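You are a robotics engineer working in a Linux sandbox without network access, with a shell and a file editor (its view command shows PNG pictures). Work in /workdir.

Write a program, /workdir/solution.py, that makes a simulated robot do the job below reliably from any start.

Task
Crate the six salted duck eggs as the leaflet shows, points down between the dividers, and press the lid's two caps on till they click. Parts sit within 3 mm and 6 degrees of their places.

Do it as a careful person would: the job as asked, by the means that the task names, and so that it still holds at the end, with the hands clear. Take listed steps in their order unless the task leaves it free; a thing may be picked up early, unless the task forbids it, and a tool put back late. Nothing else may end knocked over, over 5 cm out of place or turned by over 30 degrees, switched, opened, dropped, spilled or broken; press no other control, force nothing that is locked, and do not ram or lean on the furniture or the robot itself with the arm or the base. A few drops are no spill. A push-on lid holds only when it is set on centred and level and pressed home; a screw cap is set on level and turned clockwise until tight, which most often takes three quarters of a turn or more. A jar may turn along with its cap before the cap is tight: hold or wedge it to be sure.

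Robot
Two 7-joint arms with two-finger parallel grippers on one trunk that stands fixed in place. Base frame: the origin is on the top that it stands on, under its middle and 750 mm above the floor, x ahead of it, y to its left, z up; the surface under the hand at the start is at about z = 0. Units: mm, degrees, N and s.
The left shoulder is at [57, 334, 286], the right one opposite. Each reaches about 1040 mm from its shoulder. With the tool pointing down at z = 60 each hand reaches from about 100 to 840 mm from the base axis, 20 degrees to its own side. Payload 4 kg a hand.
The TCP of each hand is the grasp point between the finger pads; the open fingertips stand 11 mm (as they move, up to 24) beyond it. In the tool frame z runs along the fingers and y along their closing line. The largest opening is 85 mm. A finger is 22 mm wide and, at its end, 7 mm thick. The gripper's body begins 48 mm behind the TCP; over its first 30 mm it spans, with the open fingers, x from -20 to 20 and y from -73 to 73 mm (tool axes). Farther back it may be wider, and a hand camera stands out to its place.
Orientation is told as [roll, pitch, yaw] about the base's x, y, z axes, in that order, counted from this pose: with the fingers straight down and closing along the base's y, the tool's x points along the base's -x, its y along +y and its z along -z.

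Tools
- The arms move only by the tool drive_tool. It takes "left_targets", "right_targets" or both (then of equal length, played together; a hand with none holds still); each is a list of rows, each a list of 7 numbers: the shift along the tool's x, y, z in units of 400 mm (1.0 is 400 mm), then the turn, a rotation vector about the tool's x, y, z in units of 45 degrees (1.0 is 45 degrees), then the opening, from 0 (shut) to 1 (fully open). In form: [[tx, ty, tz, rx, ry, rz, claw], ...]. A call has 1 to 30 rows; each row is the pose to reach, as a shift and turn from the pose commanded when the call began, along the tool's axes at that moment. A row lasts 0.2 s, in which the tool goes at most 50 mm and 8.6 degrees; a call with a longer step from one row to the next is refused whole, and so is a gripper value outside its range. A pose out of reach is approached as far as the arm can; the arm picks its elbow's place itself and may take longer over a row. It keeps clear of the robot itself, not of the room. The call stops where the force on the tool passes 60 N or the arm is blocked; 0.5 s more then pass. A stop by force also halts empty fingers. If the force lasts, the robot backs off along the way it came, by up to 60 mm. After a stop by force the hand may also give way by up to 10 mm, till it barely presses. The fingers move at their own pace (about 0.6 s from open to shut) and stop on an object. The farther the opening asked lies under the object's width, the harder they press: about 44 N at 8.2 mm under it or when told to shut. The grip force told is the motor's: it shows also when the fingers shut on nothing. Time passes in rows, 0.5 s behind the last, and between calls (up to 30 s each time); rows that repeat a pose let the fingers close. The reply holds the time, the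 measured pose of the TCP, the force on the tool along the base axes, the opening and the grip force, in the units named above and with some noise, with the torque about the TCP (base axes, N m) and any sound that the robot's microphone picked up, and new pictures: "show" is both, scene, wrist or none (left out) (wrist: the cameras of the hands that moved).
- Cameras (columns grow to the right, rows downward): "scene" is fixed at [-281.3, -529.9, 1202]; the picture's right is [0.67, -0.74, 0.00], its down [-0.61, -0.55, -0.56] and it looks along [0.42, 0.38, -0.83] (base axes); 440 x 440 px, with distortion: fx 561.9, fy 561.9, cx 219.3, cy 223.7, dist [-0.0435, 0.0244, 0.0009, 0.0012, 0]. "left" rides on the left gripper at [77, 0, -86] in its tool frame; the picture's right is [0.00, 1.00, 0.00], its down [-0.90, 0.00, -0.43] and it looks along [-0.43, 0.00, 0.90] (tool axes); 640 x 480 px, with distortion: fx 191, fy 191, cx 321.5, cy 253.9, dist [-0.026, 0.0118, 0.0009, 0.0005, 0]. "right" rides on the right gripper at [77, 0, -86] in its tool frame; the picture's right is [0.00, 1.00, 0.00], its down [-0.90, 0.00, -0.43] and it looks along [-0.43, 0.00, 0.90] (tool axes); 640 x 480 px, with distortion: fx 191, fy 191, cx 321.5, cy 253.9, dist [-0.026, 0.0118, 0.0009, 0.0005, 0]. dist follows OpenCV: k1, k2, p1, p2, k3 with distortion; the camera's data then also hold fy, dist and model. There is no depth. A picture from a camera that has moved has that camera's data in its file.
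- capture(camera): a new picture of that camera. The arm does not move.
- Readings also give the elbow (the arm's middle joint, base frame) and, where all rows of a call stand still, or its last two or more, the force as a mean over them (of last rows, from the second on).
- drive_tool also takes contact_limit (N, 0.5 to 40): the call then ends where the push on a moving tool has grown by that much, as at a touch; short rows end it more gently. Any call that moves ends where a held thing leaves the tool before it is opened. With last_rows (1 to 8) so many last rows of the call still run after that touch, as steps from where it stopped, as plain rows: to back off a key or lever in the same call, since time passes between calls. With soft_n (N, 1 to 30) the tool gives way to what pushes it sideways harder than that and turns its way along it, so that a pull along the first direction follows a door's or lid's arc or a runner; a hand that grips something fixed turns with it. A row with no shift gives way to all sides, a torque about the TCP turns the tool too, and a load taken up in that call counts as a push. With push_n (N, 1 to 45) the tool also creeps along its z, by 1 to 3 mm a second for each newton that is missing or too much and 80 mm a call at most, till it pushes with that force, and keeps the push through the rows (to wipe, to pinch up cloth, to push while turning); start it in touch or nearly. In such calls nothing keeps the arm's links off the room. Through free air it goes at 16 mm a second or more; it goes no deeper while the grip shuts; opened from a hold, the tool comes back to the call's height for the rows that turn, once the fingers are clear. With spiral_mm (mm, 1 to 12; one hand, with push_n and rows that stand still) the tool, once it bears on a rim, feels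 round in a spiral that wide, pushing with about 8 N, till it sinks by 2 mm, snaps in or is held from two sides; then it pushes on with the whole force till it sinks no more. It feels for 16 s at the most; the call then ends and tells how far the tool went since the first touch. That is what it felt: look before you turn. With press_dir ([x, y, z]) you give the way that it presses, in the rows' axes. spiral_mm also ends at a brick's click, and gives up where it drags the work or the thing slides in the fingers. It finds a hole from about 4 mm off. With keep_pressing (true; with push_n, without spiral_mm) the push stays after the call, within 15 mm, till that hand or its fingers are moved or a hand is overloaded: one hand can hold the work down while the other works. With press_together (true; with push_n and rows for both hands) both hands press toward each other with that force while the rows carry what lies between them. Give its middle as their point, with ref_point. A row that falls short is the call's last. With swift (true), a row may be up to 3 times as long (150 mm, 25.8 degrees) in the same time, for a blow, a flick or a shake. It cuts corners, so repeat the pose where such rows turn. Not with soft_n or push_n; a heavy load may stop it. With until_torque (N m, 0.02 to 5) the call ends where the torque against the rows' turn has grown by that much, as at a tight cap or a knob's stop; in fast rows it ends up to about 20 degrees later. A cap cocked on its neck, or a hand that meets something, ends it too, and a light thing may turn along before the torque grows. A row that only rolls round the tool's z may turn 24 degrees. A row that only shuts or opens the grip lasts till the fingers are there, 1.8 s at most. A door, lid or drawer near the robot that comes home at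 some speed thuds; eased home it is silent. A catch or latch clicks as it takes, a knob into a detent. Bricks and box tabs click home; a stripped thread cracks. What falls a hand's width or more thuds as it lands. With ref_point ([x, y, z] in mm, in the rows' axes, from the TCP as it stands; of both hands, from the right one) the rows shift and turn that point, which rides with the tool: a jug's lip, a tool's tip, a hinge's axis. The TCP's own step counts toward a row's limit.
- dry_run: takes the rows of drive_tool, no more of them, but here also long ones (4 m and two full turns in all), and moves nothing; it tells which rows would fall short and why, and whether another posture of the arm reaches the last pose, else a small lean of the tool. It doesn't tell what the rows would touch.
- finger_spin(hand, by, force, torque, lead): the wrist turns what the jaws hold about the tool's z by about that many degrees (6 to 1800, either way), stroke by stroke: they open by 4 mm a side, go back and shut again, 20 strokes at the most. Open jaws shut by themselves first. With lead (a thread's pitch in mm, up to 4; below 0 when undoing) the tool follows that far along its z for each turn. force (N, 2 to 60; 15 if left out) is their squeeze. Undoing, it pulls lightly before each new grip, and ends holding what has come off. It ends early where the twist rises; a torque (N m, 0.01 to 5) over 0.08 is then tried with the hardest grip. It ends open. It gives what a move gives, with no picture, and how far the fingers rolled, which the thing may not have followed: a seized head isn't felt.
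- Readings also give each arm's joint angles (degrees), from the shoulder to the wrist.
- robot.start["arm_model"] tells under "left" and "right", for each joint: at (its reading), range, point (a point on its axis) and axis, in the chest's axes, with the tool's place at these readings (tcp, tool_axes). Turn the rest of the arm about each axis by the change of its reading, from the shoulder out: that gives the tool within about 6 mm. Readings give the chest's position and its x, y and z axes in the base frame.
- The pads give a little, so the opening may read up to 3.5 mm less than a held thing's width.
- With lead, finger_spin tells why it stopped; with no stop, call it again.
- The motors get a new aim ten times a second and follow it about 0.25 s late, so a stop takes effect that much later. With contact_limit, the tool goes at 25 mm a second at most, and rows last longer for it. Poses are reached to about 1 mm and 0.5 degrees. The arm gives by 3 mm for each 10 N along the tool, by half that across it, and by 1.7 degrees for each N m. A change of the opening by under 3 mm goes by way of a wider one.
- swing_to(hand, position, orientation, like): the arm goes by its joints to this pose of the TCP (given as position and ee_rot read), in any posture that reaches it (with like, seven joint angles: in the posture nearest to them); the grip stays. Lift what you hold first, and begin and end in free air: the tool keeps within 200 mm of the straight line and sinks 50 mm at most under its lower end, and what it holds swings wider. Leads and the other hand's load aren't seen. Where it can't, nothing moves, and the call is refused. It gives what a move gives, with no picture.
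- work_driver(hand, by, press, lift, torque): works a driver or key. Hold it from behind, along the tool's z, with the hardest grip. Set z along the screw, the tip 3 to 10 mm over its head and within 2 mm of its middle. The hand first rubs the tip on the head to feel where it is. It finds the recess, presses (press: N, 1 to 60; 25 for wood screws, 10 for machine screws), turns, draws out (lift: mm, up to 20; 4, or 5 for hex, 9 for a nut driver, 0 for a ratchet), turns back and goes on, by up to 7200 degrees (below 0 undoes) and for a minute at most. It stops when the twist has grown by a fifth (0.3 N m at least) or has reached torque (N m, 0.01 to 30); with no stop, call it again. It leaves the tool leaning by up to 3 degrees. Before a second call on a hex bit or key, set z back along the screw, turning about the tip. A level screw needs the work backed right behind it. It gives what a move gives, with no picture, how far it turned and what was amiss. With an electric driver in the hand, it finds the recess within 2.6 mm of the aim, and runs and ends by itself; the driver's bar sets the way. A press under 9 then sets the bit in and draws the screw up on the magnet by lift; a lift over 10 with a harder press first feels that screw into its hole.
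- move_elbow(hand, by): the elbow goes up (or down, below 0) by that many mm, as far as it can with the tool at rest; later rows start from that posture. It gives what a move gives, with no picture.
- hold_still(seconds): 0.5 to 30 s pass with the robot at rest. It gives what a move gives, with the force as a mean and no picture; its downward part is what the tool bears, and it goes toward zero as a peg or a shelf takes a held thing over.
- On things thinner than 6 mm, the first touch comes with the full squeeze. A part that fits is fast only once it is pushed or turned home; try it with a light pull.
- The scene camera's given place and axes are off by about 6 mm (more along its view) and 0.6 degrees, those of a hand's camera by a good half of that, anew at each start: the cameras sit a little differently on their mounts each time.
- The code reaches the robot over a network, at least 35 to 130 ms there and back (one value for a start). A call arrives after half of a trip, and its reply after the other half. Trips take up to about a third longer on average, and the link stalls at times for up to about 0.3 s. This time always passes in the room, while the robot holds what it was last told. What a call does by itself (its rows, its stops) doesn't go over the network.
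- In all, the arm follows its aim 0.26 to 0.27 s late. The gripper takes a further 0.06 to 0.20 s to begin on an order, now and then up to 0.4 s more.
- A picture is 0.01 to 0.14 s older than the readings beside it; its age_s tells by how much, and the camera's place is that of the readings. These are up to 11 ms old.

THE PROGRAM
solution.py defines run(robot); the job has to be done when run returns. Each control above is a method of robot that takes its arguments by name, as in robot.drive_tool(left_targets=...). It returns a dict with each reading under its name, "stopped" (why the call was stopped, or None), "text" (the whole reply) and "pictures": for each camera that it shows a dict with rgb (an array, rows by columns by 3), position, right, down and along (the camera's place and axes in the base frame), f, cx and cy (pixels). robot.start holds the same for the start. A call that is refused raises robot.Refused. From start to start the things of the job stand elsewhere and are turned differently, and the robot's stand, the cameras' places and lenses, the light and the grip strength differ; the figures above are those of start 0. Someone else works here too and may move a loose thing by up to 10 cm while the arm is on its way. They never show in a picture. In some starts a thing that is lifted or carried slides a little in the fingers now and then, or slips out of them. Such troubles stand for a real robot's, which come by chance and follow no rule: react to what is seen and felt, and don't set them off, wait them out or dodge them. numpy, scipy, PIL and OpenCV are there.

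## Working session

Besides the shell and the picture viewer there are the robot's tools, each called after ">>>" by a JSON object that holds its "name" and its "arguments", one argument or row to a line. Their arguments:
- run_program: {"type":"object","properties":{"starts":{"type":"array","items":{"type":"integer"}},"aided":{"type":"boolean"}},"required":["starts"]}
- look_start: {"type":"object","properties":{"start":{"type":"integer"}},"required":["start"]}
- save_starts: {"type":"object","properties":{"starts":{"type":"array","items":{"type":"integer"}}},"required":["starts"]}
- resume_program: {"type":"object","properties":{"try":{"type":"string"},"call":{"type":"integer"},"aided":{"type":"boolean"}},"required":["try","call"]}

Start 0 reads:
t: 0.0
left_position: [479.2, 256.9, 257.1]
left_ee_rot: [0.0, -0.1, 0.1]
left_contact_force: [0.1, 0.0, 0.4]
left_torque: [-0.03, -0.01, 0.0]
left_finger_gap: 85.3
left_finger_force: 0.0
left_joint angles: [-33.3, 36.2, -72.2, 92.0, 35.2, 77.8, 136.7]
left_elbow: [259.5, 468.4, 627.5]
right_position: [497.9, -218.3, 326.3]
right_ee_rot: [0.0, -0.1, 0.0]
right_contact_force: [0.9, -0.4, -0.6]
right_torque: [-0.01, 0.01, 0.02]
right_finger_gap: 85.1
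right_finger_force: 0.1
right_joint angles: [149.1, -46.0, 86.7, 80.6, 46.7, 98.9, 125.4]
right_elbow: [323.5, -475.2, 584.3]
chest position: [0.0, 0.2, 285.7]
chest axes: [[1.0, 0.0004, 0.0], [-0.0004, 1.0, 0.0], [0.0, 0.0, 1.0]]
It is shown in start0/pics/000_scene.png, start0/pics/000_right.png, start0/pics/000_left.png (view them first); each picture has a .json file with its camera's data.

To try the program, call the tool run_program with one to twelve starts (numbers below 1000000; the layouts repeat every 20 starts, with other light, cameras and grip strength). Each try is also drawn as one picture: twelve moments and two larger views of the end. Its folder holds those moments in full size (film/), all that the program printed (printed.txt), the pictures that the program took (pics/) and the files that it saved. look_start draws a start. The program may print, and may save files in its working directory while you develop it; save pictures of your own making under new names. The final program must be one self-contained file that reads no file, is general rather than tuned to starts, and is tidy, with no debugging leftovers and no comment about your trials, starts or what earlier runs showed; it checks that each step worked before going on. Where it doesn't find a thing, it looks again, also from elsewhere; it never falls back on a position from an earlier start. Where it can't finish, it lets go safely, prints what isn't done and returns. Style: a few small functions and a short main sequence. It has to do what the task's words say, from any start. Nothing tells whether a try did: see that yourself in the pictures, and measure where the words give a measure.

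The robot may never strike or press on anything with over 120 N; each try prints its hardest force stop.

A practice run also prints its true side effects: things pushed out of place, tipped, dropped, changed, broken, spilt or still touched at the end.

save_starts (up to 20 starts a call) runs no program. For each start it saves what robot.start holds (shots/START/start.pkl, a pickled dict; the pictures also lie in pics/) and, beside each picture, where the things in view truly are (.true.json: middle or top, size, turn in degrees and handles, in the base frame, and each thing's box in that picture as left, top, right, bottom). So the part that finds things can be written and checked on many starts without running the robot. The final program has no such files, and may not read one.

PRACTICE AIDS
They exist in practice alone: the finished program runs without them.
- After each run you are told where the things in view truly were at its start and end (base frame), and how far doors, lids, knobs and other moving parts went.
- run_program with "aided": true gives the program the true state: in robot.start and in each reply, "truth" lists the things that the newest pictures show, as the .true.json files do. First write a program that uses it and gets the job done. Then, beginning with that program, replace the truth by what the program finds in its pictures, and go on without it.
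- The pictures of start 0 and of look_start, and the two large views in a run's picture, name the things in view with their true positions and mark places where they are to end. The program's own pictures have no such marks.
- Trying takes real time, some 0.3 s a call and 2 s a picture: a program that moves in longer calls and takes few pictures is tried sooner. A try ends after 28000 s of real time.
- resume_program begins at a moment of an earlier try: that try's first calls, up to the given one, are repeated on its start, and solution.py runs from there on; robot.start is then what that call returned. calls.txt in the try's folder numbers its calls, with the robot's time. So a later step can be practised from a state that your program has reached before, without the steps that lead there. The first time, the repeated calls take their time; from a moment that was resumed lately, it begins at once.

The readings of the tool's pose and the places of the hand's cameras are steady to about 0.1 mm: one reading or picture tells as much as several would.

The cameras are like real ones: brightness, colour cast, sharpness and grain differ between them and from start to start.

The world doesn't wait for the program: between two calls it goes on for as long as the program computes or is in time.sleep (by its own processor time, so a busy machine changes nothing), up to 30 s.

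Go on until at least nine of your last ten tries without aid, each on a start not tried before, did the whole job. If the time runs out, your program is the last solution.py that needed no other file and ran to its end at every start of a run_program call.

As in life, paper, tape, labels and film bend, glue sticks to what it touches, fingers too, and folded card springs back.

```bash
cd /workdir; ls -laR . | head -50; cat start0/pics/*.json; nproc; free -g; python3 -c "import cv2,scipy,numpy;print(cv2.__version__,scipy.__version__,numpy.__version__)"
```

```text
.:
total 16
drwxr-xr-x  4 agent agent 4096 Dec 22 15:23 .
drwxr-xr-x 22 root  root  4096 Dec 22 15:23 ..
drwxr-xr-x  2 agent agent 4096 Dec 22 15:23 pics
drwxr-xr-x  3 agent agent 4096 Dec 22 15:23 start0

./pics:
total 8
drwxr-xr-x 2 agent agent 4096 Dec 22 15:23 .
drwxr-xr-x 4 agent agent 4096 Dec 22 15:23 ..

./start0:
total 12
drwxr-xr-x 3 agent agent 4096 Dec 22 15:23 .
drwxr-xr-x 4 agent agent 4096 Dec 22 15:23 ..
drwxr-xr-x 2 agent agent 4096 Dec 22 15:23 pics

./start0/pics:
total 1088
drwxr-xr-x 2 agent agent   4096 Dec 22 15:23 .
drwxr-xr-x 3 agent agent   4096 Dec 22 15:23 ..
-rw-r--r-- 1 agent agent    270 Jan  1  1970 000_left.json
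-rw-r--r-- 1 agent agent 391593 Jan  1  1970 000_left.png
-rw-r--r-- 1 agent agent    267 Jan  1  1970 000_right.json
-rw-r--r-- 1 agent agent 398264 Jan  1  1970 000_right.png
-rw-r--r-- 1 agent agent    276 Jan  1  1970 000_scene.json
-rw-r--r-- 1 agent agent 297138 Jan  1  1970 000_scene.png
{"position": [402.6, 256.6, 344.1], "right": [-0.001, 1.0, -0.0007], "down": [0.9027, 0.0012, 0.4304], "along": [0.4304, -0.0002, -0.9027], "f": 191.0, "cx": 321.5, "cy": 253.9, "fy": 191.0, "dist": [-0.026, 0.0118, 0.0009, 0.0005, 0], "model": "radial", "age_s": 0.046}{"position": [421.0, -218.7, 412.8], "right": [0.0017, 1.0, 0.0006], "down": [0.9028, -0.0017, 0.43], "along": [0.43, -0.0001, -0.9028], "f": 191.0, "cx": 321.5, "cy": 253.9, "fy": 191.0, "dist": [-0.026, 0.0118, 0.0009, 0.0005, 0], "model": "radial", "age_s": 0.041}{"position": [-281.3, -529.9, 1202.0], "right": [0.6707, -0.7417, 0.0], "down": [-0.6121, -0.5535, -0.5648], "along": [0.4189, 0.3788, -0.8252], "f": 561.9, "cx": 219.3, "cy": 223.7, "fy": 561.9, "dist": [-0.0435, 0.0244, 0.0009, 0.0012, 0], "model": "radial", "age_s": 0.036}2
               total        used        free      shared  buff/cache   available
Mem:               3           0           3           0           0           3
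Swap:              0           0           0
4.12.0 1.16.1 2.3.5
```

View /workdir/start0/pics/000_scene.png

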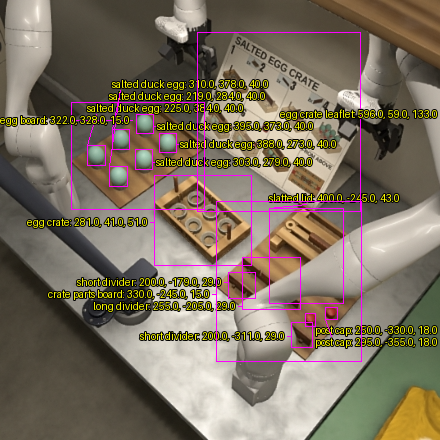

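View /workdir/start0/pics/000_right.png

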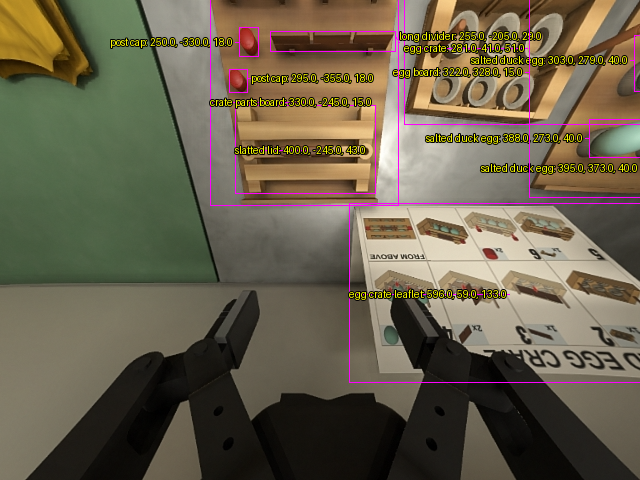

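View /workdir/start0/pics/000_left.png

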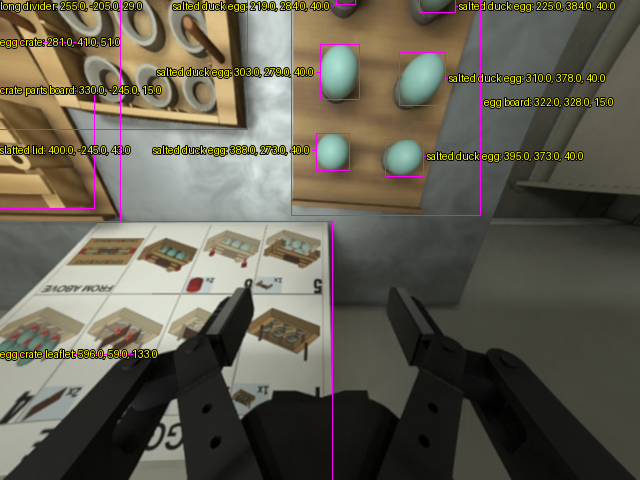

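>>> {"name": "save_starts", "arguments": {
  "starts": [0,1,2,3,4,5,6,7,8,9,10,11,12,13,14,15,16,17,18,19]
}}

```text
shots/0: start.pkl, pics/000_scene.true.json, pics/000_right.true.json, pics/000_left.true.json
shots/1: start.pkl, pics/000_scene.true.json, pics/000_right.true.json, pics/000_left.true.json
shots/2: start.pkl, pics/000_scene.true.json, pics/000_right.true.json, pics/000_left.true.json
shots/3: start.pkl, pics/000_scene.true.json, pics/000_right.true.json, pics/000_left.true.json
shots/4: start.pkl, pics/000_scene.true.json, pics/000_right.true.json, pics/000_left.true.json
shots/5: start.pkl, pics/000_scene.true.json, pics/000_right.true.json, pics/000_left.true.json
shots/6: start.pkl, pics/000_scene.true.json, pics/000_right.true.json, pics/000_left.true.json
shots/7: start.pkl, pics/000_scene.true.json, pics/000_right.true.json, pics/000_left.true.json
shots/8: start.pkl, pics/000_scene.true.json, pics/000_right.true.json, pics/000_left.true.json
shots/9: start.pkl, pics/000_scene.true.json, pics/000_right.true.json, pics/000_left.true.json
shots/10: start.pkl, pics/000_scene.true.json, pics/000_right.true.json, pics/000_left.true.json
shots/11: start.pkl, pics/000_scene.true.json, pics/000_right.true.json, pics/000_left.true.json
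shots/12: start.pkl, pics/000_scene.true.json, pics/000_right.true.json, pics/000_left.true.json
shots/13: start.pkl, pics/000_scene.true.json, pics/000_right.true.json, pics/000_left.true.json
shots/14: start.pkl, pics/000_scene.true.json, pics/000_right.true.json, pics/000_left.true.json
shots/15: start.pkl, pics/000_scene.true.json, pics/000_right.true.json, pics/000_left.true.json
shots/16: start.pkl, pics/000_scene.true.json, pics/000_right.true.json, pics/000_left.true.json
shots/17: start.pkl, pics/000_scene.true.json, pics/000_right.true.json, pics/000_left.true.json
shots/18: start.pkl, pics/000_scene.true.json, pics/000_right.true.json, pics/000_left.true.json
shots/19: start.pkl, pics/000_scene.true.json, pics/000_right.true.json, pics/000_left.true.json
```

>>> {"name": "look_start", "arguments": {
  "start": 1
}}

```text
t: 0.0
left_position: [522.8, 148.9, 229.2]
left_ee_rot: [0.0, 0.0, 0.0]
left_contact_force: [0.3, -0.1, -0.2]
left_torque: [0.0, 0.04, -0.01]
left_finger_gap: 85.1
left_finger_force: 0.0
left_joint angles: [0.3, 33.6, -35.3, 81.5, 19.8, 71.1, 142.5]
left_elbow: [289.2, 334.7, 635.7]
right_position: [462.0, -286.4, 307.8]
right_ee_rot: [0.0, 0.0, 0.0]
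right_contact_force: [0.4, 0.2, -0.1]
right_torque: [-0.02, -0.01, -0.02]
right_finger_gap: 85.2
right_finger_force: 0.1
right_joint angles: [-42.2, 36.2, -83.9, 89.0, 36.0, 87.1, 137.8]
right_elbow: [233.6, -505.1, 629.2]
chest position: [-0.0, 0.1, 286.0]
chest axes: [[1.0, 0.0004, 0.0], [-0.0004, 1.0, 0.0], [0.0, 0.0, 1.0]]
pictures: runs/002_start1/pics/000_scene.png, runs/002_start1/pics/000_right.png, runs/002_start1/pics/000_left.png
```

```bash
cd /workdir; cat shots/0/pics/000_scene.true.json; echo; python3 -c "
import pickle
d=pickle.load(open('shots/0/start.pkl','rb'))
for k,v in d.items():
    if k=='pictures':
        for c,p in v.items():
            print(c,{a:(b if a!='rgb' else b.shape) for a,b in p.items()})
    else: print(k,repr(v))
"
```

```text
{"time_s": 0.0, "things": [{"name": "egg crate", "centre": [281.0, 41.0, 51.0], "size": [220.0, 130.0, 101.0], "yaw": -94.0, "tilt": 0, "foot_top_z": [0.0, 101.0], "box": [154, 175, 251, 265]}, {"name": "salted duck egg", "centre": [225.0, 384.0, 40.0], "size": [45.0, 45.0, 62.0], "yaw": -94.0, "tilt": 0, "foot_top_z": [9.0, 71.0], "box": [87, 145, 105, 165]}, {"name": "salted duck egg", "centre": [219.0, 284.0, 40.0], "size": [45.0, 45.0, 62.0], "yaw": -94.0, "tilt": 0, "foot_top_z": [9.0, 71.0], "box": [109, 166, 127, 186]}, {"name": "salted duck egg", "centre": [310.0, 378.0, 40.0], "size": [45.0, 45.0, 62.0], "yaw": -94.0, "tilt": 0, "foot_top_z": [9.0, 71.0], "box": [112, 129, 129, 149]}, {"name": "salted duck egg", "centre": [303.0, 279.0, 40.0], "size": [45.0, 45.0, 62.0], "yaw": -94.0, "tilt": 0, "foot_top_z": [9.0, 71.0], "box": [135, 149, 152, 169]}, {"name": "salted duck egg", "centre": [395.0, 373.0, 40.0], "size": [45.0, 45.0, 62.0], "yaw": -94.0, "tilt": 0, "foot_top_z": [9.0, 71.0], "box": [136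, 114, 153, 133]}, {"name": "salted duck egg", "centre": [388.0, 273.0, 40.0], "size": [45.0, 45.0, 62.0], "yaw": -94.0, "tilt": 0, "foot_top_z": [9.0, 71.0], "box": [159, 133, 176, 152]}, {"name": "long divider", "centre": [255.0, -205.0, 29.0], "size": [170.0, 4.0, 38.0], "yaw": -90.0, "tilt": 0, "foot_top_z": [10.0, 48.0], "box": [242, 257, 300, 309]}, {"name": "short divider", "centre": [200.0, -179.0, 29.0], "size": [4.0, 112.0, 38.0], "yaw": 0.0, "tilt": 0, "foot_top_z": [10.0, 48.0], "box": [228, 272, 255, 298]}, {"name": "short divider", "centre": [200.0, -311.0, 29.0], "size": [4.0, 112.0, 38.0], "yaw": 0.0, "tilt": 0, "foot_top_z": [10.0, 48.0], "box": [291, 322, 312, 347]}, {"name": "slatted lid", "centre": [400.0, -245.0, 43.0], "size": [220.0, 130.0, 70.0], "yaw": -90.0, "tilt": 0, "foot_top_z": [8.0, 78.0], "box": [269, 208, 343, 303]}, {"name": "post cap", "centre": [250.0, -330.0, 18.0], "size": [23.0, 23.0, 20.0], "yaw": -90.0, "tilt": 0, "foot_top_z": [8.0, 28.0], "box": [305, 313, 315, 326]}, {"name": "post cap", "centre": [295.0, -355.0, 18.0], "size": [23.0, 23.0, 20.0], "yaw": -90.0, "tilt": 0, "foot_top_z": [8.0, 28.0], "box": [325, 307, 337, 319]}, {"name": "egg crate leaflet", "centre": [596.0, 59.0, 133.0], "size": [420.0, 193.0, 265.0], "yaw": -90.0, "tilt": 0, "foot_top_z": [0.0, 265.0], "box": [197, 32, 360, 211]}, {"name": "egg board", "centre": [322.0, 328.0, 15.0], "size": [220.0, 300.0, 30.0], "yaw": -94.0, "tilt": 0, "foot_top_z": [0.0, 30.0], "box": [71, 102, 204, 209]}, {"name": "crate parts board", "centre": [330.0, -245.0, 15.0], "size": [270.0, 320.0, 30.0], "yaw": -90.0, "tilt": 0, "foot_top_z": [0.0, 30.0], "box": [216, 201, 361, 361]}]}
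stopped None
text 't: 0.0\nleft_position: [479.2, 256.9, 257.1]\nleft_ee_rot: [0.0, -0.1, 0.1]\nleft_contact_force: [0.1, 0.0, 0.4]\nleft_torque: [-0.03, -0.01, 0.0]\nleft_finger_gap: 85.3\nleft_finger_force: 0.0\nleft_joint angles: [-33.3, 36.2, -72.2, 92.0, 35.2, 77.8, 136.7]\nleft_elbow: [259.5, 468.4, 627.5]\nright_position: [497.9, -218.3, 326.3]\nright_ee_rot: [0.0, -0.1, 0.0]\nright_contact_force: [0.9, -0.4, -0.6]\nright_torque: [-0.01, 0.01, 0.02]\nright_finger_gap: 85.1\nright_finger_force: 0.1\nright_joint angles: [149.1, -46.0, 86.7, 80.6, 46.7, 98.9, 125.4]\nright_elbow: [323.5, -475.2, 584.3]\nchest position: [0.0, 0.2, 285.7]\nchest axes: [[1.0, 0.0004, 0.0], [-0.0004, 1.0, 0.0], [0.0, 0.0, 1.0]]'
t 0.0
left_position [479.2, 256.9, 257.1]
left_ee_rot [0.0, -0.1, 0.1]
left_contact_force [0.1, 0.0, 0.4]
left_torque [-0.03, -0.01, 0.0]
left_finger_gap 85.3
left_finger_force 0.0
left_joint angles [-33.3, 36.2, -72.2, 92.0, 35.2, 77.8, 136.7]
left_elbow [259.5, 468.4, 627.5]
right_position [497.9, -218.3, 326.3]
right_ee_rot [0.0, -0.1, 0.0]
right_contact_force [0.9, -0.4, -0.6]
right_torque [-0.01, 0.01, 0.02]
right_finger_gap 85.1
right_finger_force 0.1
right_joint angles [149.1, -46.0, 86.7, 80.6, 46.7, 98.9, 125.4]
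right_elbow [323.5, -475.2, 584.3]
chest position [0.0, 0.2, 285.7]
chest axes [[1.0, 0.0004, 0.0], [-0.0004, 1.0, 0.0], [0.0, 0.0, 1.0]]
scene {'position': array([-281.3, -529.9, 1202. ]), 'right': array([ 0.6707, -0.7417,  0.    ]), 'down': array([-0.6121, -0.5535, -0.5648]), 'along': array([ 0.4189,  0.3788, -0.8252]), 'f': 561.9, 'cx': 219.3, 'cy': 223.7, 'fy': 561.9, 'dist': array([-0.0435,  0.0244,  0.0009,  0.0012,  0.    ]), 'model': 'radial', 'age_s': 0.036, 'rgb': (440, 440, 3)}
right {'position': array([ 421. , -218.7,  412.8]), 'right': array([1.7e-03, 1.0e+00, 6.0e-04]), 'down': array([ 0.9028, -0.0017,  0.43  ]), 'along': array([ 4.300e-01, -1.000e-04, -9.028e-01]), 'f': 191.0, 'cx': 321.5, 'cy': 253.9, 'fy': 191.0, 'dist': array([-0.026 ,  0.0118,  0.0009,  0.0005,  0.    ]), 'model': 'radial', 'age_s': 0.041, 'rgb': (480, 640, 3)}
left {'position': array([402.6, 256.6, 344.1]), 'right': array([-1.e-03,  1.e+00, -7.e-04]), 'down': array([0.9027, 0.0012, 0.4304]), 'along': array([ 4.304e-01, -2.000e-04, -9.027e-01]), 'f': 191.0, 'cx': 321.5, 'cy': 253.9, 'fy': 191.0, 'dist': array([-0.026 ,  0.0118,  0.0009,  0.0005,  0.    ]), 'model': 'radial', 'age_s': 0.046, 'rgb': (480, 640, 3)}
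arm_model {'left': {'at': [-33.35, 36.24, -72.16, 92.0, 35.16, 77.85, 136.65], 'range': [[-175.0, 175.0], [-126.0, 126.0], [-175.0, 175.0], [2.0, 145.0], [-175.0, 175.0], [-117.0, 117.0], [-175.0, 175.0]], 'point': [[60.0, 330.0, -128.3], [57.0, 334.5, 0.0], [157.4, 408.2, 169.7], [258.3, 472.2, 343.0], [403.7, 328.2, 302.9], [479.0, 257.1, 280.8], [479.1, 256.9, 113.3]], 'axis': [[0.0, 0.0, -1.0], [-0.5497, 0.8354, 0.0], [0.4939, 0.325, 0.8065], [0.4729, 0.678, -0.5628], [0.712, -0.6703, -0.2092], [0.6855, 0.7281, 0.0004], [0.0012, -0.0006, -1.0]], 'slides': [False, False, False, False, False, False, False], 'tcp': [479.3, 256.8, -28.7], 'tool_axes': [[-1.0, -0.0013, -0.0012], [-0.0013, 1.0, -0.0006], [0.0012, -0.0006, -1.0]]}, 'right': {'at': [149.06, -46.03, 86.65, 80.58, 46.67, 98.86, 125.42], 'range': [[-175.0, 175.0], [-126.0, 126.0], [-175.0, 175.0], [2.0, 145.0], [-175.0, 175.0], [-117.0, 117.0], [-175.0, 175.0]], 'point': [[60.0, -330.0, -128.3], [62.8, -325.4, 0.0], [195.9, -397.8, 146.1], [321.8, -473.7, 296.8], [437.2, -304.0, 333.7], [497.8, -218.7, 350.1], [497.8, -218.4, 182.7]], 'axis': [[0.0, 0.0, 1.0], [-0.5142, -0.8577, 0.0], [-0.6172, 0.3701, -0.6943], [-0.6245, 0.3063, 0.7184], [-0.5731, -0.8046, -0.1551], [-0.8145, 0.5802, -0.0002], [-0.0009, -0.0008, 1.0]], 'slides': [False, False, False, False, False, False, False], 'tcp': [497.9, -218.3, 40.6], 'tool_axes': [[-1.0, 0.0008, -0.0009], [0.0008, 1.0, 0.0008], [0.0009, 0.0008, -1.0]]}}
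```

```bash
cd /workdir; python3 -c "
import cv2,numpy as np
ims=[cv2.imread(f'shots/{i}/pics/000_scene.png') for i in range(20)]
print([i.shape for i in ims])
ims=[cv2.resize(i,(440,440)) for i in ims]
cv2.imwrite('pics/all_scene_a.png',np.vstack([np.hstack(ims[r*4:r*4+4]) for r in range(3)]))
cv2.imwrite('pics/all_scene_b.png',np.vstack([np.hstack(ims[r*4:r*4+4]) for r in range(3,5)]))
"
```

```text
[(440, 440, 3), (440, 440, 3), (440, 440, 3), (440, 440, 3), (440, 440, 3), (440, 440, 3), (440, 440, 3), (440, 440, 3), (440, 440, 3), (440, 440, 3), (440, 440, 3), (440, 440, 3), (440, 440, 3), (440, 440, 3), (440, 440, 3), (440, 440, 3), (440, 440, 3), (440, 440, 3), (440, 440, 3), (440, 440, 3)]
```

View /workdir/pics/all_scene_a.png

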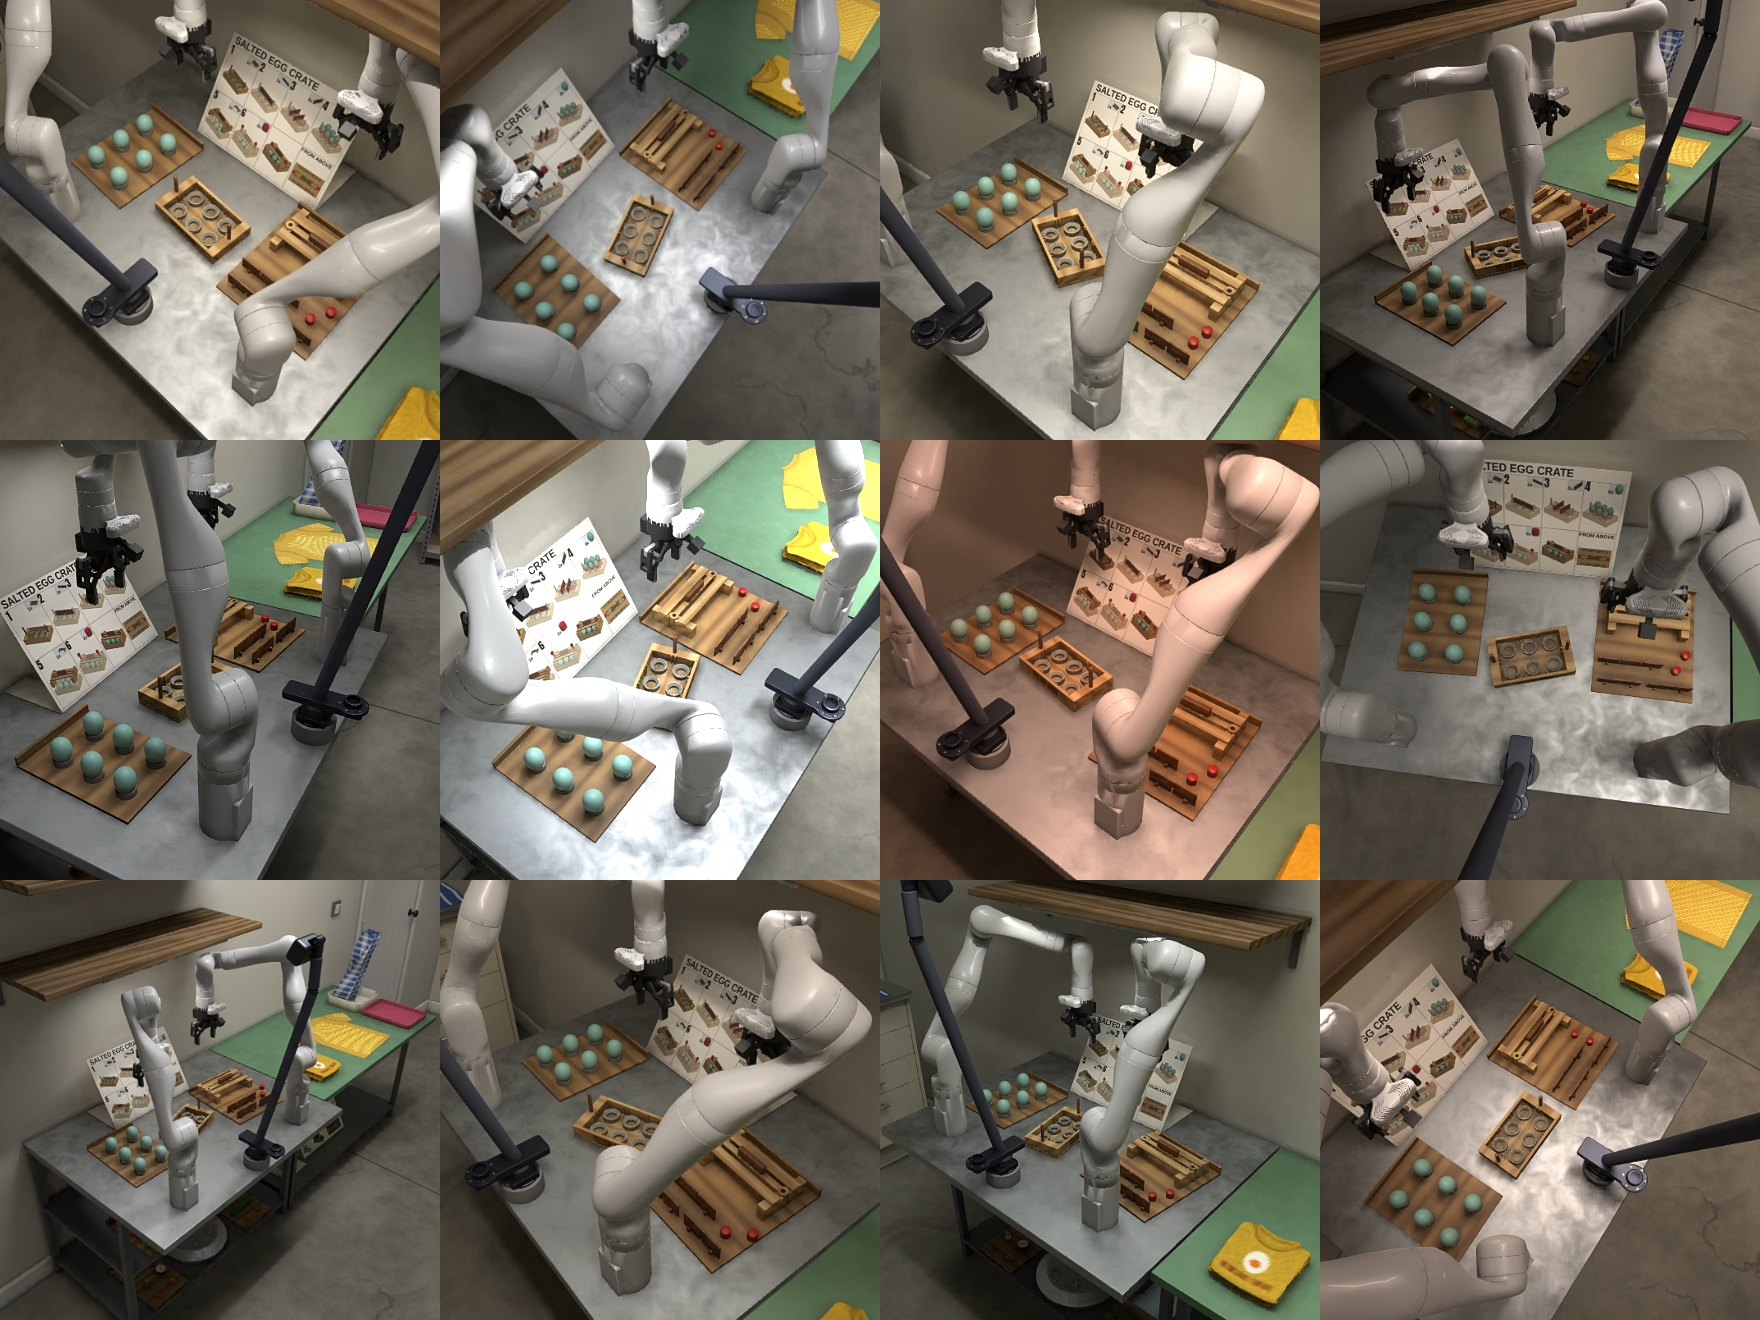

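View /workdir/pics/all_scene_b.png

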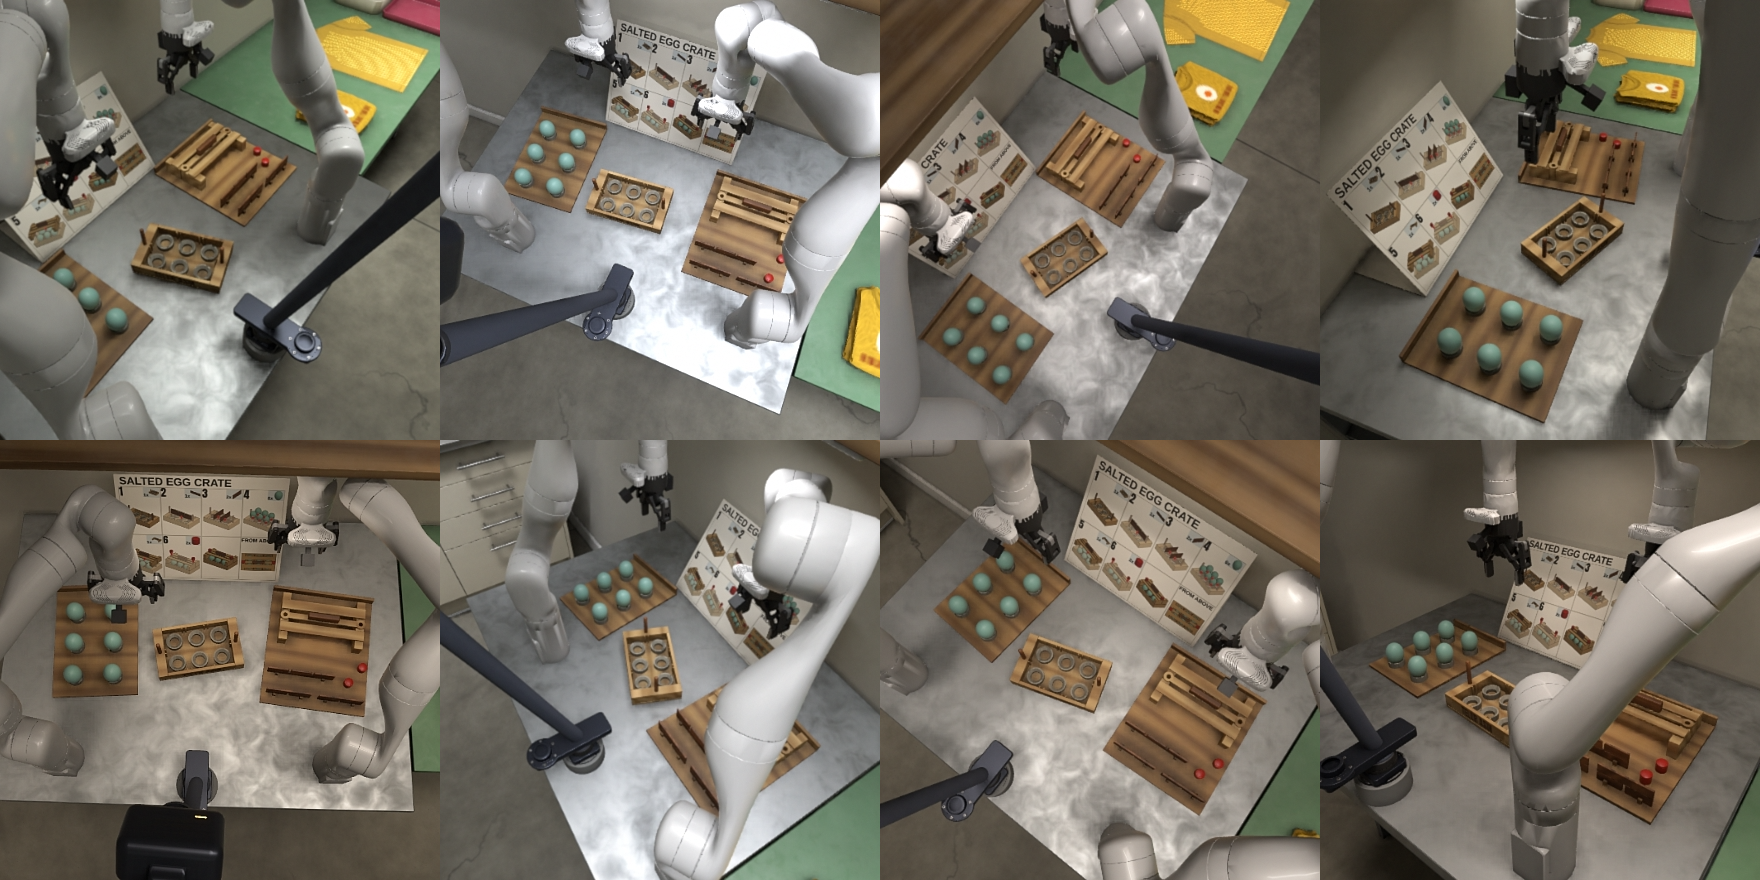

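```bash
cd /workdir; python3 -c "
import json,pickle
for i in range(20):
    d=pickle.load(open(f'shots/{i}/start.pkl','rb'))
    print('==',i,d['left_position'],d['left_ee_rot'],d['right_position'],d['right_ee_rot'],d['scene']['position'],d['scene']['f'],d['left']['f'],d['left']['cx'],d['left']['cy'],d['left']['dist'],d['right']['f'],d['chest position'])
    print('   ',d['left_joint angles'],d['right_joint angles'])
    t=json.load(open(f'shots/{i}/pics/000_scene.true.json'))['things']
    print('   ','; '.join(f\"{x['name']} {[int(v) for v in x['centre']]} {x['yaw']:.0f}\"+(f' T{x[\"tilt\"]}' if x['tilt'] else '') for x in t).replace('salted duck ','').replace(', ',','))
"
```

```text
Traceback (most recent call last):
  File "<string>", line 5, in <module>
    print('==',i,d['left_position'],d['left_ee_rot'],d['right_position'],d['right_ee_rot'],d['scene']['position'],d['scene']['f'],d['left']['f'],d['left']['cx'],d['left']['cy'],d['left']['dist'],d['right']['f'],d['chest position'])
                                                                                           ~^^^^^^^^^
KeyError: 'scene'
```

```bash
cd /workdir; python3 -c "
import json,pickle
for i in range(20):
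    d=pickle.load(open(f'shots/{i}/start.pkl','rb')); p=d['pictures']
    print('==',i,d['left_position'],d['right_position'],p['left']['f'],p['left']['cx'],p['left']['cy'],p['left']['dist'][:2],p['right']['f'],d['chest position'],[int(a) for a in d['left_joint angles']],[int(a) for a in d['right_joint angles']])
    t=json.load(open(f'shots/{i}/pics/000_scene.true.json'))['things']
    print('   ','; '.join(f\"{x['name']} {[int(v) for v in x['centre']]} {x['yaw']:.0f}\"+(f' T{x[\"tilt\"]}' if x['tilt'] else '') for x in t if x['name'] in ('egg crate','egg board','crate parts board','egg crate leaflet')).replace('salted duck ','').replace(', ',','))
"; python3 -c "
import json,numpy as np
for i in range(20):
    t=json.load(open(f'/workdir/shots/{i}/pics/000_scene.true.json'))['things']
    B={x['name']:x for x in t}
    s=''
    for x in t:
        if x['name'] in ('egg crate','egg board','crate parts board','egg crate leaflet'): continue
        b=B['egg board' if 'egg' in x['name'] else 'crate parts board']
        a=np.radians(b['yaw']);R=np.array([[np.cos(a),np.sin(a)],[-np.sin(a),np.cos(a)]])
        q=R@(np.array(x['centre'][:2])-b['centre'][:2])
        s+=f\"{x['name'].split()[-1][0]}({q[0]:.0f},{q[1]:.0f},{x['yaw']-b['yaw']:.0f},{x['tilt']}) \"
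    if i<6: print(i,s)
    print(set(tuple(x['size']) for x in t)) if i in (1,7) else 0
"
```

```text
== 0 [479.2, 256.9, 257.1] [497.9, -218.3, 326.3] 191.0 321.5 253.9 [-0.026   0.0118] 191.0 [0.0, 0.2, 285.7] [-33, 36, -72, 92, 35, 77, 136] [149, -46, 86, 80, 46, 98, 125]
    egg crate [281,41,51] -94; egg crate leaflet [596,59,133] -90; egg board [322,328,15] -94; crate parts board [330,-245,15] -90
== 1 [522.8, 148.9, 229.2] [462.0, -286.4, 307.8] 191.0 321.5 253.9 [-0.026   0.0118] 191.0 [-0.0, 0.1, 286.0] [0, 33, -35, 81, 19, 71, 142] [-42, 36, -83, 89, 36, 87, 137]
    egg crate [296,2,51] -76; egg crate leaflet [650,22,133] -90; egg board [375,285,15] -93; crate parts board [361,-306,15] -90
== 2 [354.5, 126.0, 360.2] [394.2, -237.1, 323.3] 191.0 321.5 253.9 [-0.026   0.0118] 191.0 [-0.0, 0.0, 285.7] [11, 7, -26, 89, 3, 83, 141] [-42, 18, -76, 96, 18, 79, 143]
    egg crate [344,5,51] 62; crate parts board [380,-295,15] -90; egg board [366,274,15] -92; egg crate leaflet [646,9,133] -90
== 3 [514.2, 358.8, 269.5] [358.6, -113.8, 340.1] 191.0 321.5 253.9 [-0.026   0.0118] 191.0 [0.1, 0.0, 285.9] [36, 31, 65, 87, -29, 79, -148] [13, 9, -26, 90, 4, 80, 139]
    egg crate [349,114,51] -125; egg board [372,383,15] -92; egg crate leaflet [646,109,133] -90; crate parts board [358,-221,15] -96
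== 4 [438.8, 137.0, 316.0] [453.2, -300.0, 275.8] 191.0 321.5 253.9 [-0.026   0.0118] 191.0 [-0.2, -0.0, 285.7] [29, 16, 3, 85, 0, 78, 154] [-45, 40, -88, 95, 40, 84, 133]
    egg crate [330,1,51] -100; crate parts board [351,-313,15] -96; egg crate leaflet [646,9,133] -90; egg board [359,304,15] -93
== 5 [503.8, 374.0, 328.1] [376.4, 3.4, 285.0] 191.0 321.5 253.9 [-0.026   0.0118] 191.0 [0.0, 0.1, 285.7] [129, -49, 80, 81, 50, 102, 141] [46, 21, 0, 83, 0, 74, 133]
    egg crate [291,125,51] -73; crate parts board [319,-161,15] -89; egg crate leaflet [595,159,133] -90; egg board [330,415,15] -90
== 6 [520.5, 156.1, 229.1] [487.6, -240.7, 271.0] 191.0 321.5 253.9 [-0.026   0.0118] 191.0 [-0.1, 0.0, 285.9] [-3, 34, -40, 82, 22, 71, 140] [-25, 30, -59, 88, 26, 76, 143]
    egg crate [294,33,51] -98; egg crate leaflet [596,9,133] -90; crate parts board [298,-308,15] -87; egg board [318,304,15] -92
== 7 [440.8, 130.2, 276.0] [317.8, -201.0, 341.9] 191.0 321.5 253.9 [-0.026   0.0118] 191.0 [-0.1, -0.0, 285.7] [3, 22, -34, 89, 13, 72, 140] [31, -3, 4, 103, 0, 80, 153]
    egg crate [291,10,51] -73; egg crate leaflet [650,21,133] -90; egg board [370,268,15] -88; crate parts board [380,-295,15] -90
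== 8 [446.6, 109.7, 229.2] [424.8, -176.4, 303.9] 191.0 321.5 253.9 [-0.026   0.0118] 191.0 [-0.1, 0.2, 285.9] [9, 25, -29, 92, 13, 65, 137] [-11, 18, -46, 91, 13, 76, 143]
    egg crate [340,22,51] -76; egg crate leaflet [637,13,133] -90; egg board [370,280,15] -93; crate parts board [346,-290,15] -95
== 9 [449.9, 94.8, 255.6] [470.5, -272.2, 269.4] 191.0 321.5 253.9 [-0.026   0.0118] 191.0 [0.0, -0.1, 285.7] [11, 25, -28, 87, 12, 70, 137] [-38, 40, -82, 92, 40, 83, 133]
    egg crate [281,-11,51] -67; egg crate leaflet [633,31,133] -89; crate parts board [351,-303,15] -91; egg board [367,309,15] -90
== 10 [518.8, 161.6, 230.1] [421.4, -183.6, 309.0] 191.0 321.5 253.9 [-0.026   0.0118] 191.0 [0.1, 0.1, 285.7] [-5, 34, -42, 82, 23, 71, 140] [-25, 24, -68, 91, 23, 80, 134]
    egg crate [269,26,51] 9; egg crate leaflet [596,3,133] -91; egg board [323,304,15] -92; crate parts board [299,-314,15] -98
== 11 [401.2, 225.3, 317.6] [545.5, -231.5, 229.2] 191.0 321.5 253.9 [-0.026   0.0118] 191.0 [0.0, -0.1, 286.0] [-40, 30, -89, 95, 30, 84, 128] [-19, 40, -56, 81, 33, 76, 141]
    egg crate [236,51,51] -90; crate parts board [316,-233,15] -88; egg board [321,332,15] -88; egg crate leaflet [598,72,133] -90
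== 12 [368.1, 77.8, 328.2] [502.1, -343.4, 262.1] 191.0 321.5 253.9 [-0.026   0.0118] 191.0 [0.0, 0.1, 286.0] [26, 13, -15, 88, 3, 79, 137] [39, 29, 64, 91, -27, 76, -151]
    egg crate [273,-49,51] 21; crate parts board [373,-361,15] -90; egg board [377,223,15] -89; egg crate leaflet [646,-41,133] -90
== 13 [491.1, 232.9, 229.3] [450.2, -94.5, 229.4] 191.0 321.5 253.9 [-0.026   0.0118] 191.0 [0.0, -0.2, 285.9] [-16, 28, -44, 92, 21, 67, 147] [13, 26, -26, 90, 12, 66, 137]
    egg crate [270,79,51] -84; egg crate leaflet [596,59,133] -90; egg board [317,348,15] -86; crate parts board [304,-259,15] -88
== 14 [454.3, 70.7, 249.3] [497.8, -455.6, 293.5] 191.0 321.5 253.9 [-0.026   0.0118] 191.0 [-0.0, 0.0, 285.7] [17, 27, -24, 84, 11, 70, 136] [20, 27, 57, 84, -23, 80, -141]
    egg crate [261,-53,51] -112; egg crate leaflet [596,-41,133] -90; egg board [323,246,15] -92; crate parts board [324,-362,15] -92
== 15 [348.7, 140.7, 359.0] [442.9, -123.6, 282.4] 191.0 321.5 253.9 [-0.026   0.0118] 191.0 [-0.2, 0.1, 285.7] [9, 5, -26, 91, 2, 83, 144] [3, 22, -36, 87, 13, 74, 138]
    egg crate [297,49,51] -116; crate parts board [351,-253,15] -86; egg crate leaflet [647,91,133] -91; egg board [372,346,15] -93
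== 16 [348.9, 141.0, 353.1] [499.2, -214.8, 301.4] 191.0 321.5 253.9 [-0.026   0.0118] 191.0 [-0.0, -0.1, 285.8] [10, 5, -24, 92, 2, 82, 144] [-21, 32, -60, 80, 27, 83, 140]
    egg crate [348,11,51] -79; crate parts board [357,-303,15] -96; egg crate leaflet [646,9,133] -90; egg board [368,281,15] -86
== 17 [454.5, 432.1, 229.6] [459.3, -19.8, 229.2] 191.0 321.5 253.9 [-0.026   0.0118] 191.0 [0.0, 0.2, 285.8] [27, 25, 60, 101, -23, 67, -140] [31, 30, -10, 80, 5, 69, 137]
    egg crate [265,133,51] -113; egg board [319,423,15] -82; egg crate leaflet [595,159,133] -90; crate parts board [321,-155,15] -88
== 18 [422.5, 181.6, 278.6] [460.2, -289.7, 279.3] 191.0 321.5 253.9 [-0.026   0.0118] 191.0 [-0.1, -0.1, 285.8] [-7, 17, -38, 95, 11, 71, 146] [-43, 39, -85, 93, 39, 84, 134]
    egg crate [293,21,51] -73; crate parts board [371,-298,15] -87; egg board [366,283,15] -94; egg crate leaflet [646,9,133] -90
== 19 [451.1, 89.6, 253.4] [458.2, -292.2, 278.2] 191.0 321.5 253.9 [-0.026   0.0118] 191.0 [0.1, 0.1, 285.9] [11, 26, -30, 86, 13, 70, 136] [-43, 40, -86, 93, 40, 84, 134]
    egg crate [288,-26,51] -95; egg crate leaflet [646,9,133] -90; crate parts board [380,-295,15] -90; egg board [370,270,15] -94
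0 e(-49,-101,0,0) e(51,-100,0,0) e(-49,-15,0,0) e(50,-16,0,0) e(-50,70,0,0) e(50,70,0,0) d(-40,-75,0,0) d(-66,-130,90,0) d(66,-130,90,0) l(0,70,0,0) c(85,-80,0,0) c(110,-35,0,0) 
1 e(-49,-101,0,0) e(51,-99,0,0) e(-49,-16,0,0) e(51,-15,0,0) e(-50,69,0,0) e(50,70,0,0) d(-40,-74,0,0) d(-67,-129,90,0) d(65,-130,90,0) l(1,70,0,0) c(85,-80,0,0) c(110,-36,0,0) 
{(420.0, 193.0, 265.0), (45.0, 45.0, 62.0), (220.0, 130.0, 101.0), (23.0, 23.0, 20.0), (220.0, 300.0, 30.0), (270.0, 320.0, 30.0), (220.0, 130.0, 70.0), (170.0, 4.0, 38.0), (4.0, 112.0, 38.0)}
2 e(-51,-100,0,0) e(50,-100,0,0) e(-51,-15,0,0) e(50,-15,0,0) e(-50,70,0,0) e(50,70,0,0) d(-40,-75,0,0) d(-66,-130,90,0) d(66,-130,90,0) l(0,70,0,0) c(103,-79,153,0) c(110,-35,0,0) 
3 e(-51,-99,0,0) e(49,-100,0,0) e(-51,-14,0,0) e(50,-15,0,0) e(-49,70,0,0) e(51,70,0,0) d(-40,-75,0,0) d(-66,-130,90,0) d(66,-129,90,0) l(-12,71,5,0) c(85,-80,0,0) c(110,-34,0,0) 
4 e(-50,-101,0,0) e(49,-101,0,0) e(-50,-16,0,0) e(50,-15,0,0) e(-50,69,0,0) e(49,70,0,0) d(-40,-75,0,0) d(-67,-130,90,0) d(66,-131,90,0) l(1,70,0,0) c(85,-81,0,0) c(110,-36,0,0) 
5 e(-50,-100,0,0) e(50,-100,0,0) e(-50,-15,0,0) e(50,-15,0,0) e(-50,70,0,0) e(50,70,0,0) d(-39,-75,0,0) d(-66,-130,90,0) d(66,-130,90,0) l(0,70,0,0) c(86,-81,0,0) c(117,-22,-67,0) 
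{(420.0, 193.0, 265.0), (45.0, 45.0, 62.0), (220.0, 130.0, 101.0), (23.0, 23.0, 20.0), (220.0, 300.0, 30.0), (270.0, 320.0, 30.0), (220.0, 130.0, 70.0), (170.0, 4.0, 38.0), (4.0, 112.0, 38.0)}
```

```bash
mkdir -p /workdir/dev && cd /workdir && cat > dev/lib0.py <<'EOF'
import pickle, json
import numpy as np, cv2
from scipy.spatial.transform import Rotation as Rot
DOWN = np.diag([-1.0, 1.0, -1.0])
def ori(yaw=0, pitch=0, roll=0):
    return Rot.from_euler("xyz", [roll, pitch, yaw], degrees=True).as_matrix() @ DOWN
CAM = np.array([77., 0, -86])
N = [0]
class Arm:
    def __init__(s, robot, name):
        s.robot, s.name = robot, name
        s.read(robot.start); s.cp, s.cR = s.p.copy(), s.R.copy(); s.claw = min(1, s.gap/85)
    def read(s, r):
        n = s.name
        s.r = r
        s.p = np.array(r[n+"_position"], float)
        s.R = Rot.from_euler("xyz", r[n+"_ee_rot"], degrees=True).as_matrix() @ DOWN
        s.gap = r[n+"_finger_gap"]; s.F = np.array(r[n+"_contact_force"])
    def go(s, p=None, R=None, gap=None, step=45, turn=8, hold=0, verbose=False, **kw):
        p = s.cp if p is None else np.array(p, float); R = s.cR if R is None else R
        if gap is not None: s.claw = float(np.clip(gap/85, 0, 1))
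        while True:
            d = s.cR.T @ (p - s.cp); rv = Rot.from_matrix(s.cR.T @ R).as_rotvec(degrees=True)
            n = max(1, int(np.ceil(max(np.linalg.norm(d)/step, np.linalg.norm(rv)/turn))))
            m = min(n, 30-hold)
            rows = [[*map(float, d*k/n/400), *map(float, rv*k/n/45), s.claw] for k in range(1, m+1)]
            rows += [rows[-1]]*hold
            r = s.robot.drive_tool(**{s.name+"_targets": rows}, **kw)
            s.read(r)
            if verbose: print(r["text"])
            s.cp = s.cp + s.cR @ d*m/n; s.cR = s.cR @ Rot.from_rotvec(rv*m/n, degrees=True).as_matrix()
            print(f"{s.name} t={r['t']} want", np.round(s.cp,1), "got", s.p, r[s.name+"_ee_rot"], "F", s.F, "gap", s.gap, r[s.name+"_finger_force"], "stop", r["stopped"], [int(a) for a in r[s.name+"_joint angles"]])
            if r["stopped"] or kw.get("push_n") or kw.get("soft_n") or np.linalg.norm(s.p-s.cp)>8:
                if not verbose: print("   >>", [l for l in r["text"].split("\n") if not l.startswith(("left_","right_","chest","t:"))])
                s.cp, s.cR = s.p.copy(), s.R.copy()
                return r
            if m == n: return r
    def snap(s, tag=""):
        r = s.robot.capture(camera=s.name)
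        pic = r["pictures"][s.name]
        pic["truth"] = r.get("truth"); pic["tcp"] = s.p; pic["R"] = s.R; pic["gap"]=s.gap
        pickle.dump(pic, open(f"v{N[0]:02d}_{s.name}_{tag}.pkl", "wb")); N[0] += 1
        return pic
    def cam_at(s, c, R, **kw):
        return s.go(np.array(c, float) - R @ CAM, R, **kw)
EOF
cat dev/lib0.py > solution.py; cat >> solution.py <<'EOF'
def run(robot):
    L, Rr = Arm(robot, "left"), Arm(robot, "right")
    print(robot.start.keys()); print(robot.start.get("truth"))
    print([a for a in dir(robot) if not a.startswith("_")])
    # leaflet
    for y in (200, 100, 10):
        L.cam_at([450, y, 290], ori(0, -40)); L.snap("leaf")
        L.cam_at([420, y, 190], ori(0, -40)); L.snap("leaf")
    L.cam_at([300, 41, 290], ori(0, 0)); 
    L.cam_at([281, 41, 190], ori(0, 25.5)); L.snap("crate")
    L.cam_at([200, 41, 190], ori(0, -10)); L.snap("crate")
    L.cam_at([260, 328, 240], ori(0, 0)); L.snap("eggs")
    L.cam_at([260, 328, 180], ori(0, -20)); L.snap("eggs")
    for y in (-90,):
        Rr.cam_at([450, y, 290], ori(0, -40)); Rr.snap("leaf")
        Rr.cam_at([420, y, 190], ori(0, -40)); Rr.snap("leaf")
    Rr.cam_at([280, -245, 260], ori(0, 0)); Rr.snap("parts")
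    Rr.cam_at([370, -245, 200], ori(0, 0)); Rr.snap("lid")
    Rr.cam_at([280, -245, 170], ori(0, -25)); Rr.snap("lid")
    Rr.cam_at([200, -245, 200], ori(0, 0)); Rr.snap("div")
EOF
sed -i 's/L.cam_at(\[281, 41, 190\], ori(0, 25.5))/L.cam_at([281, 41, 235], ori(0, 25.5))/' solution.py
```

```text
(no output)
```

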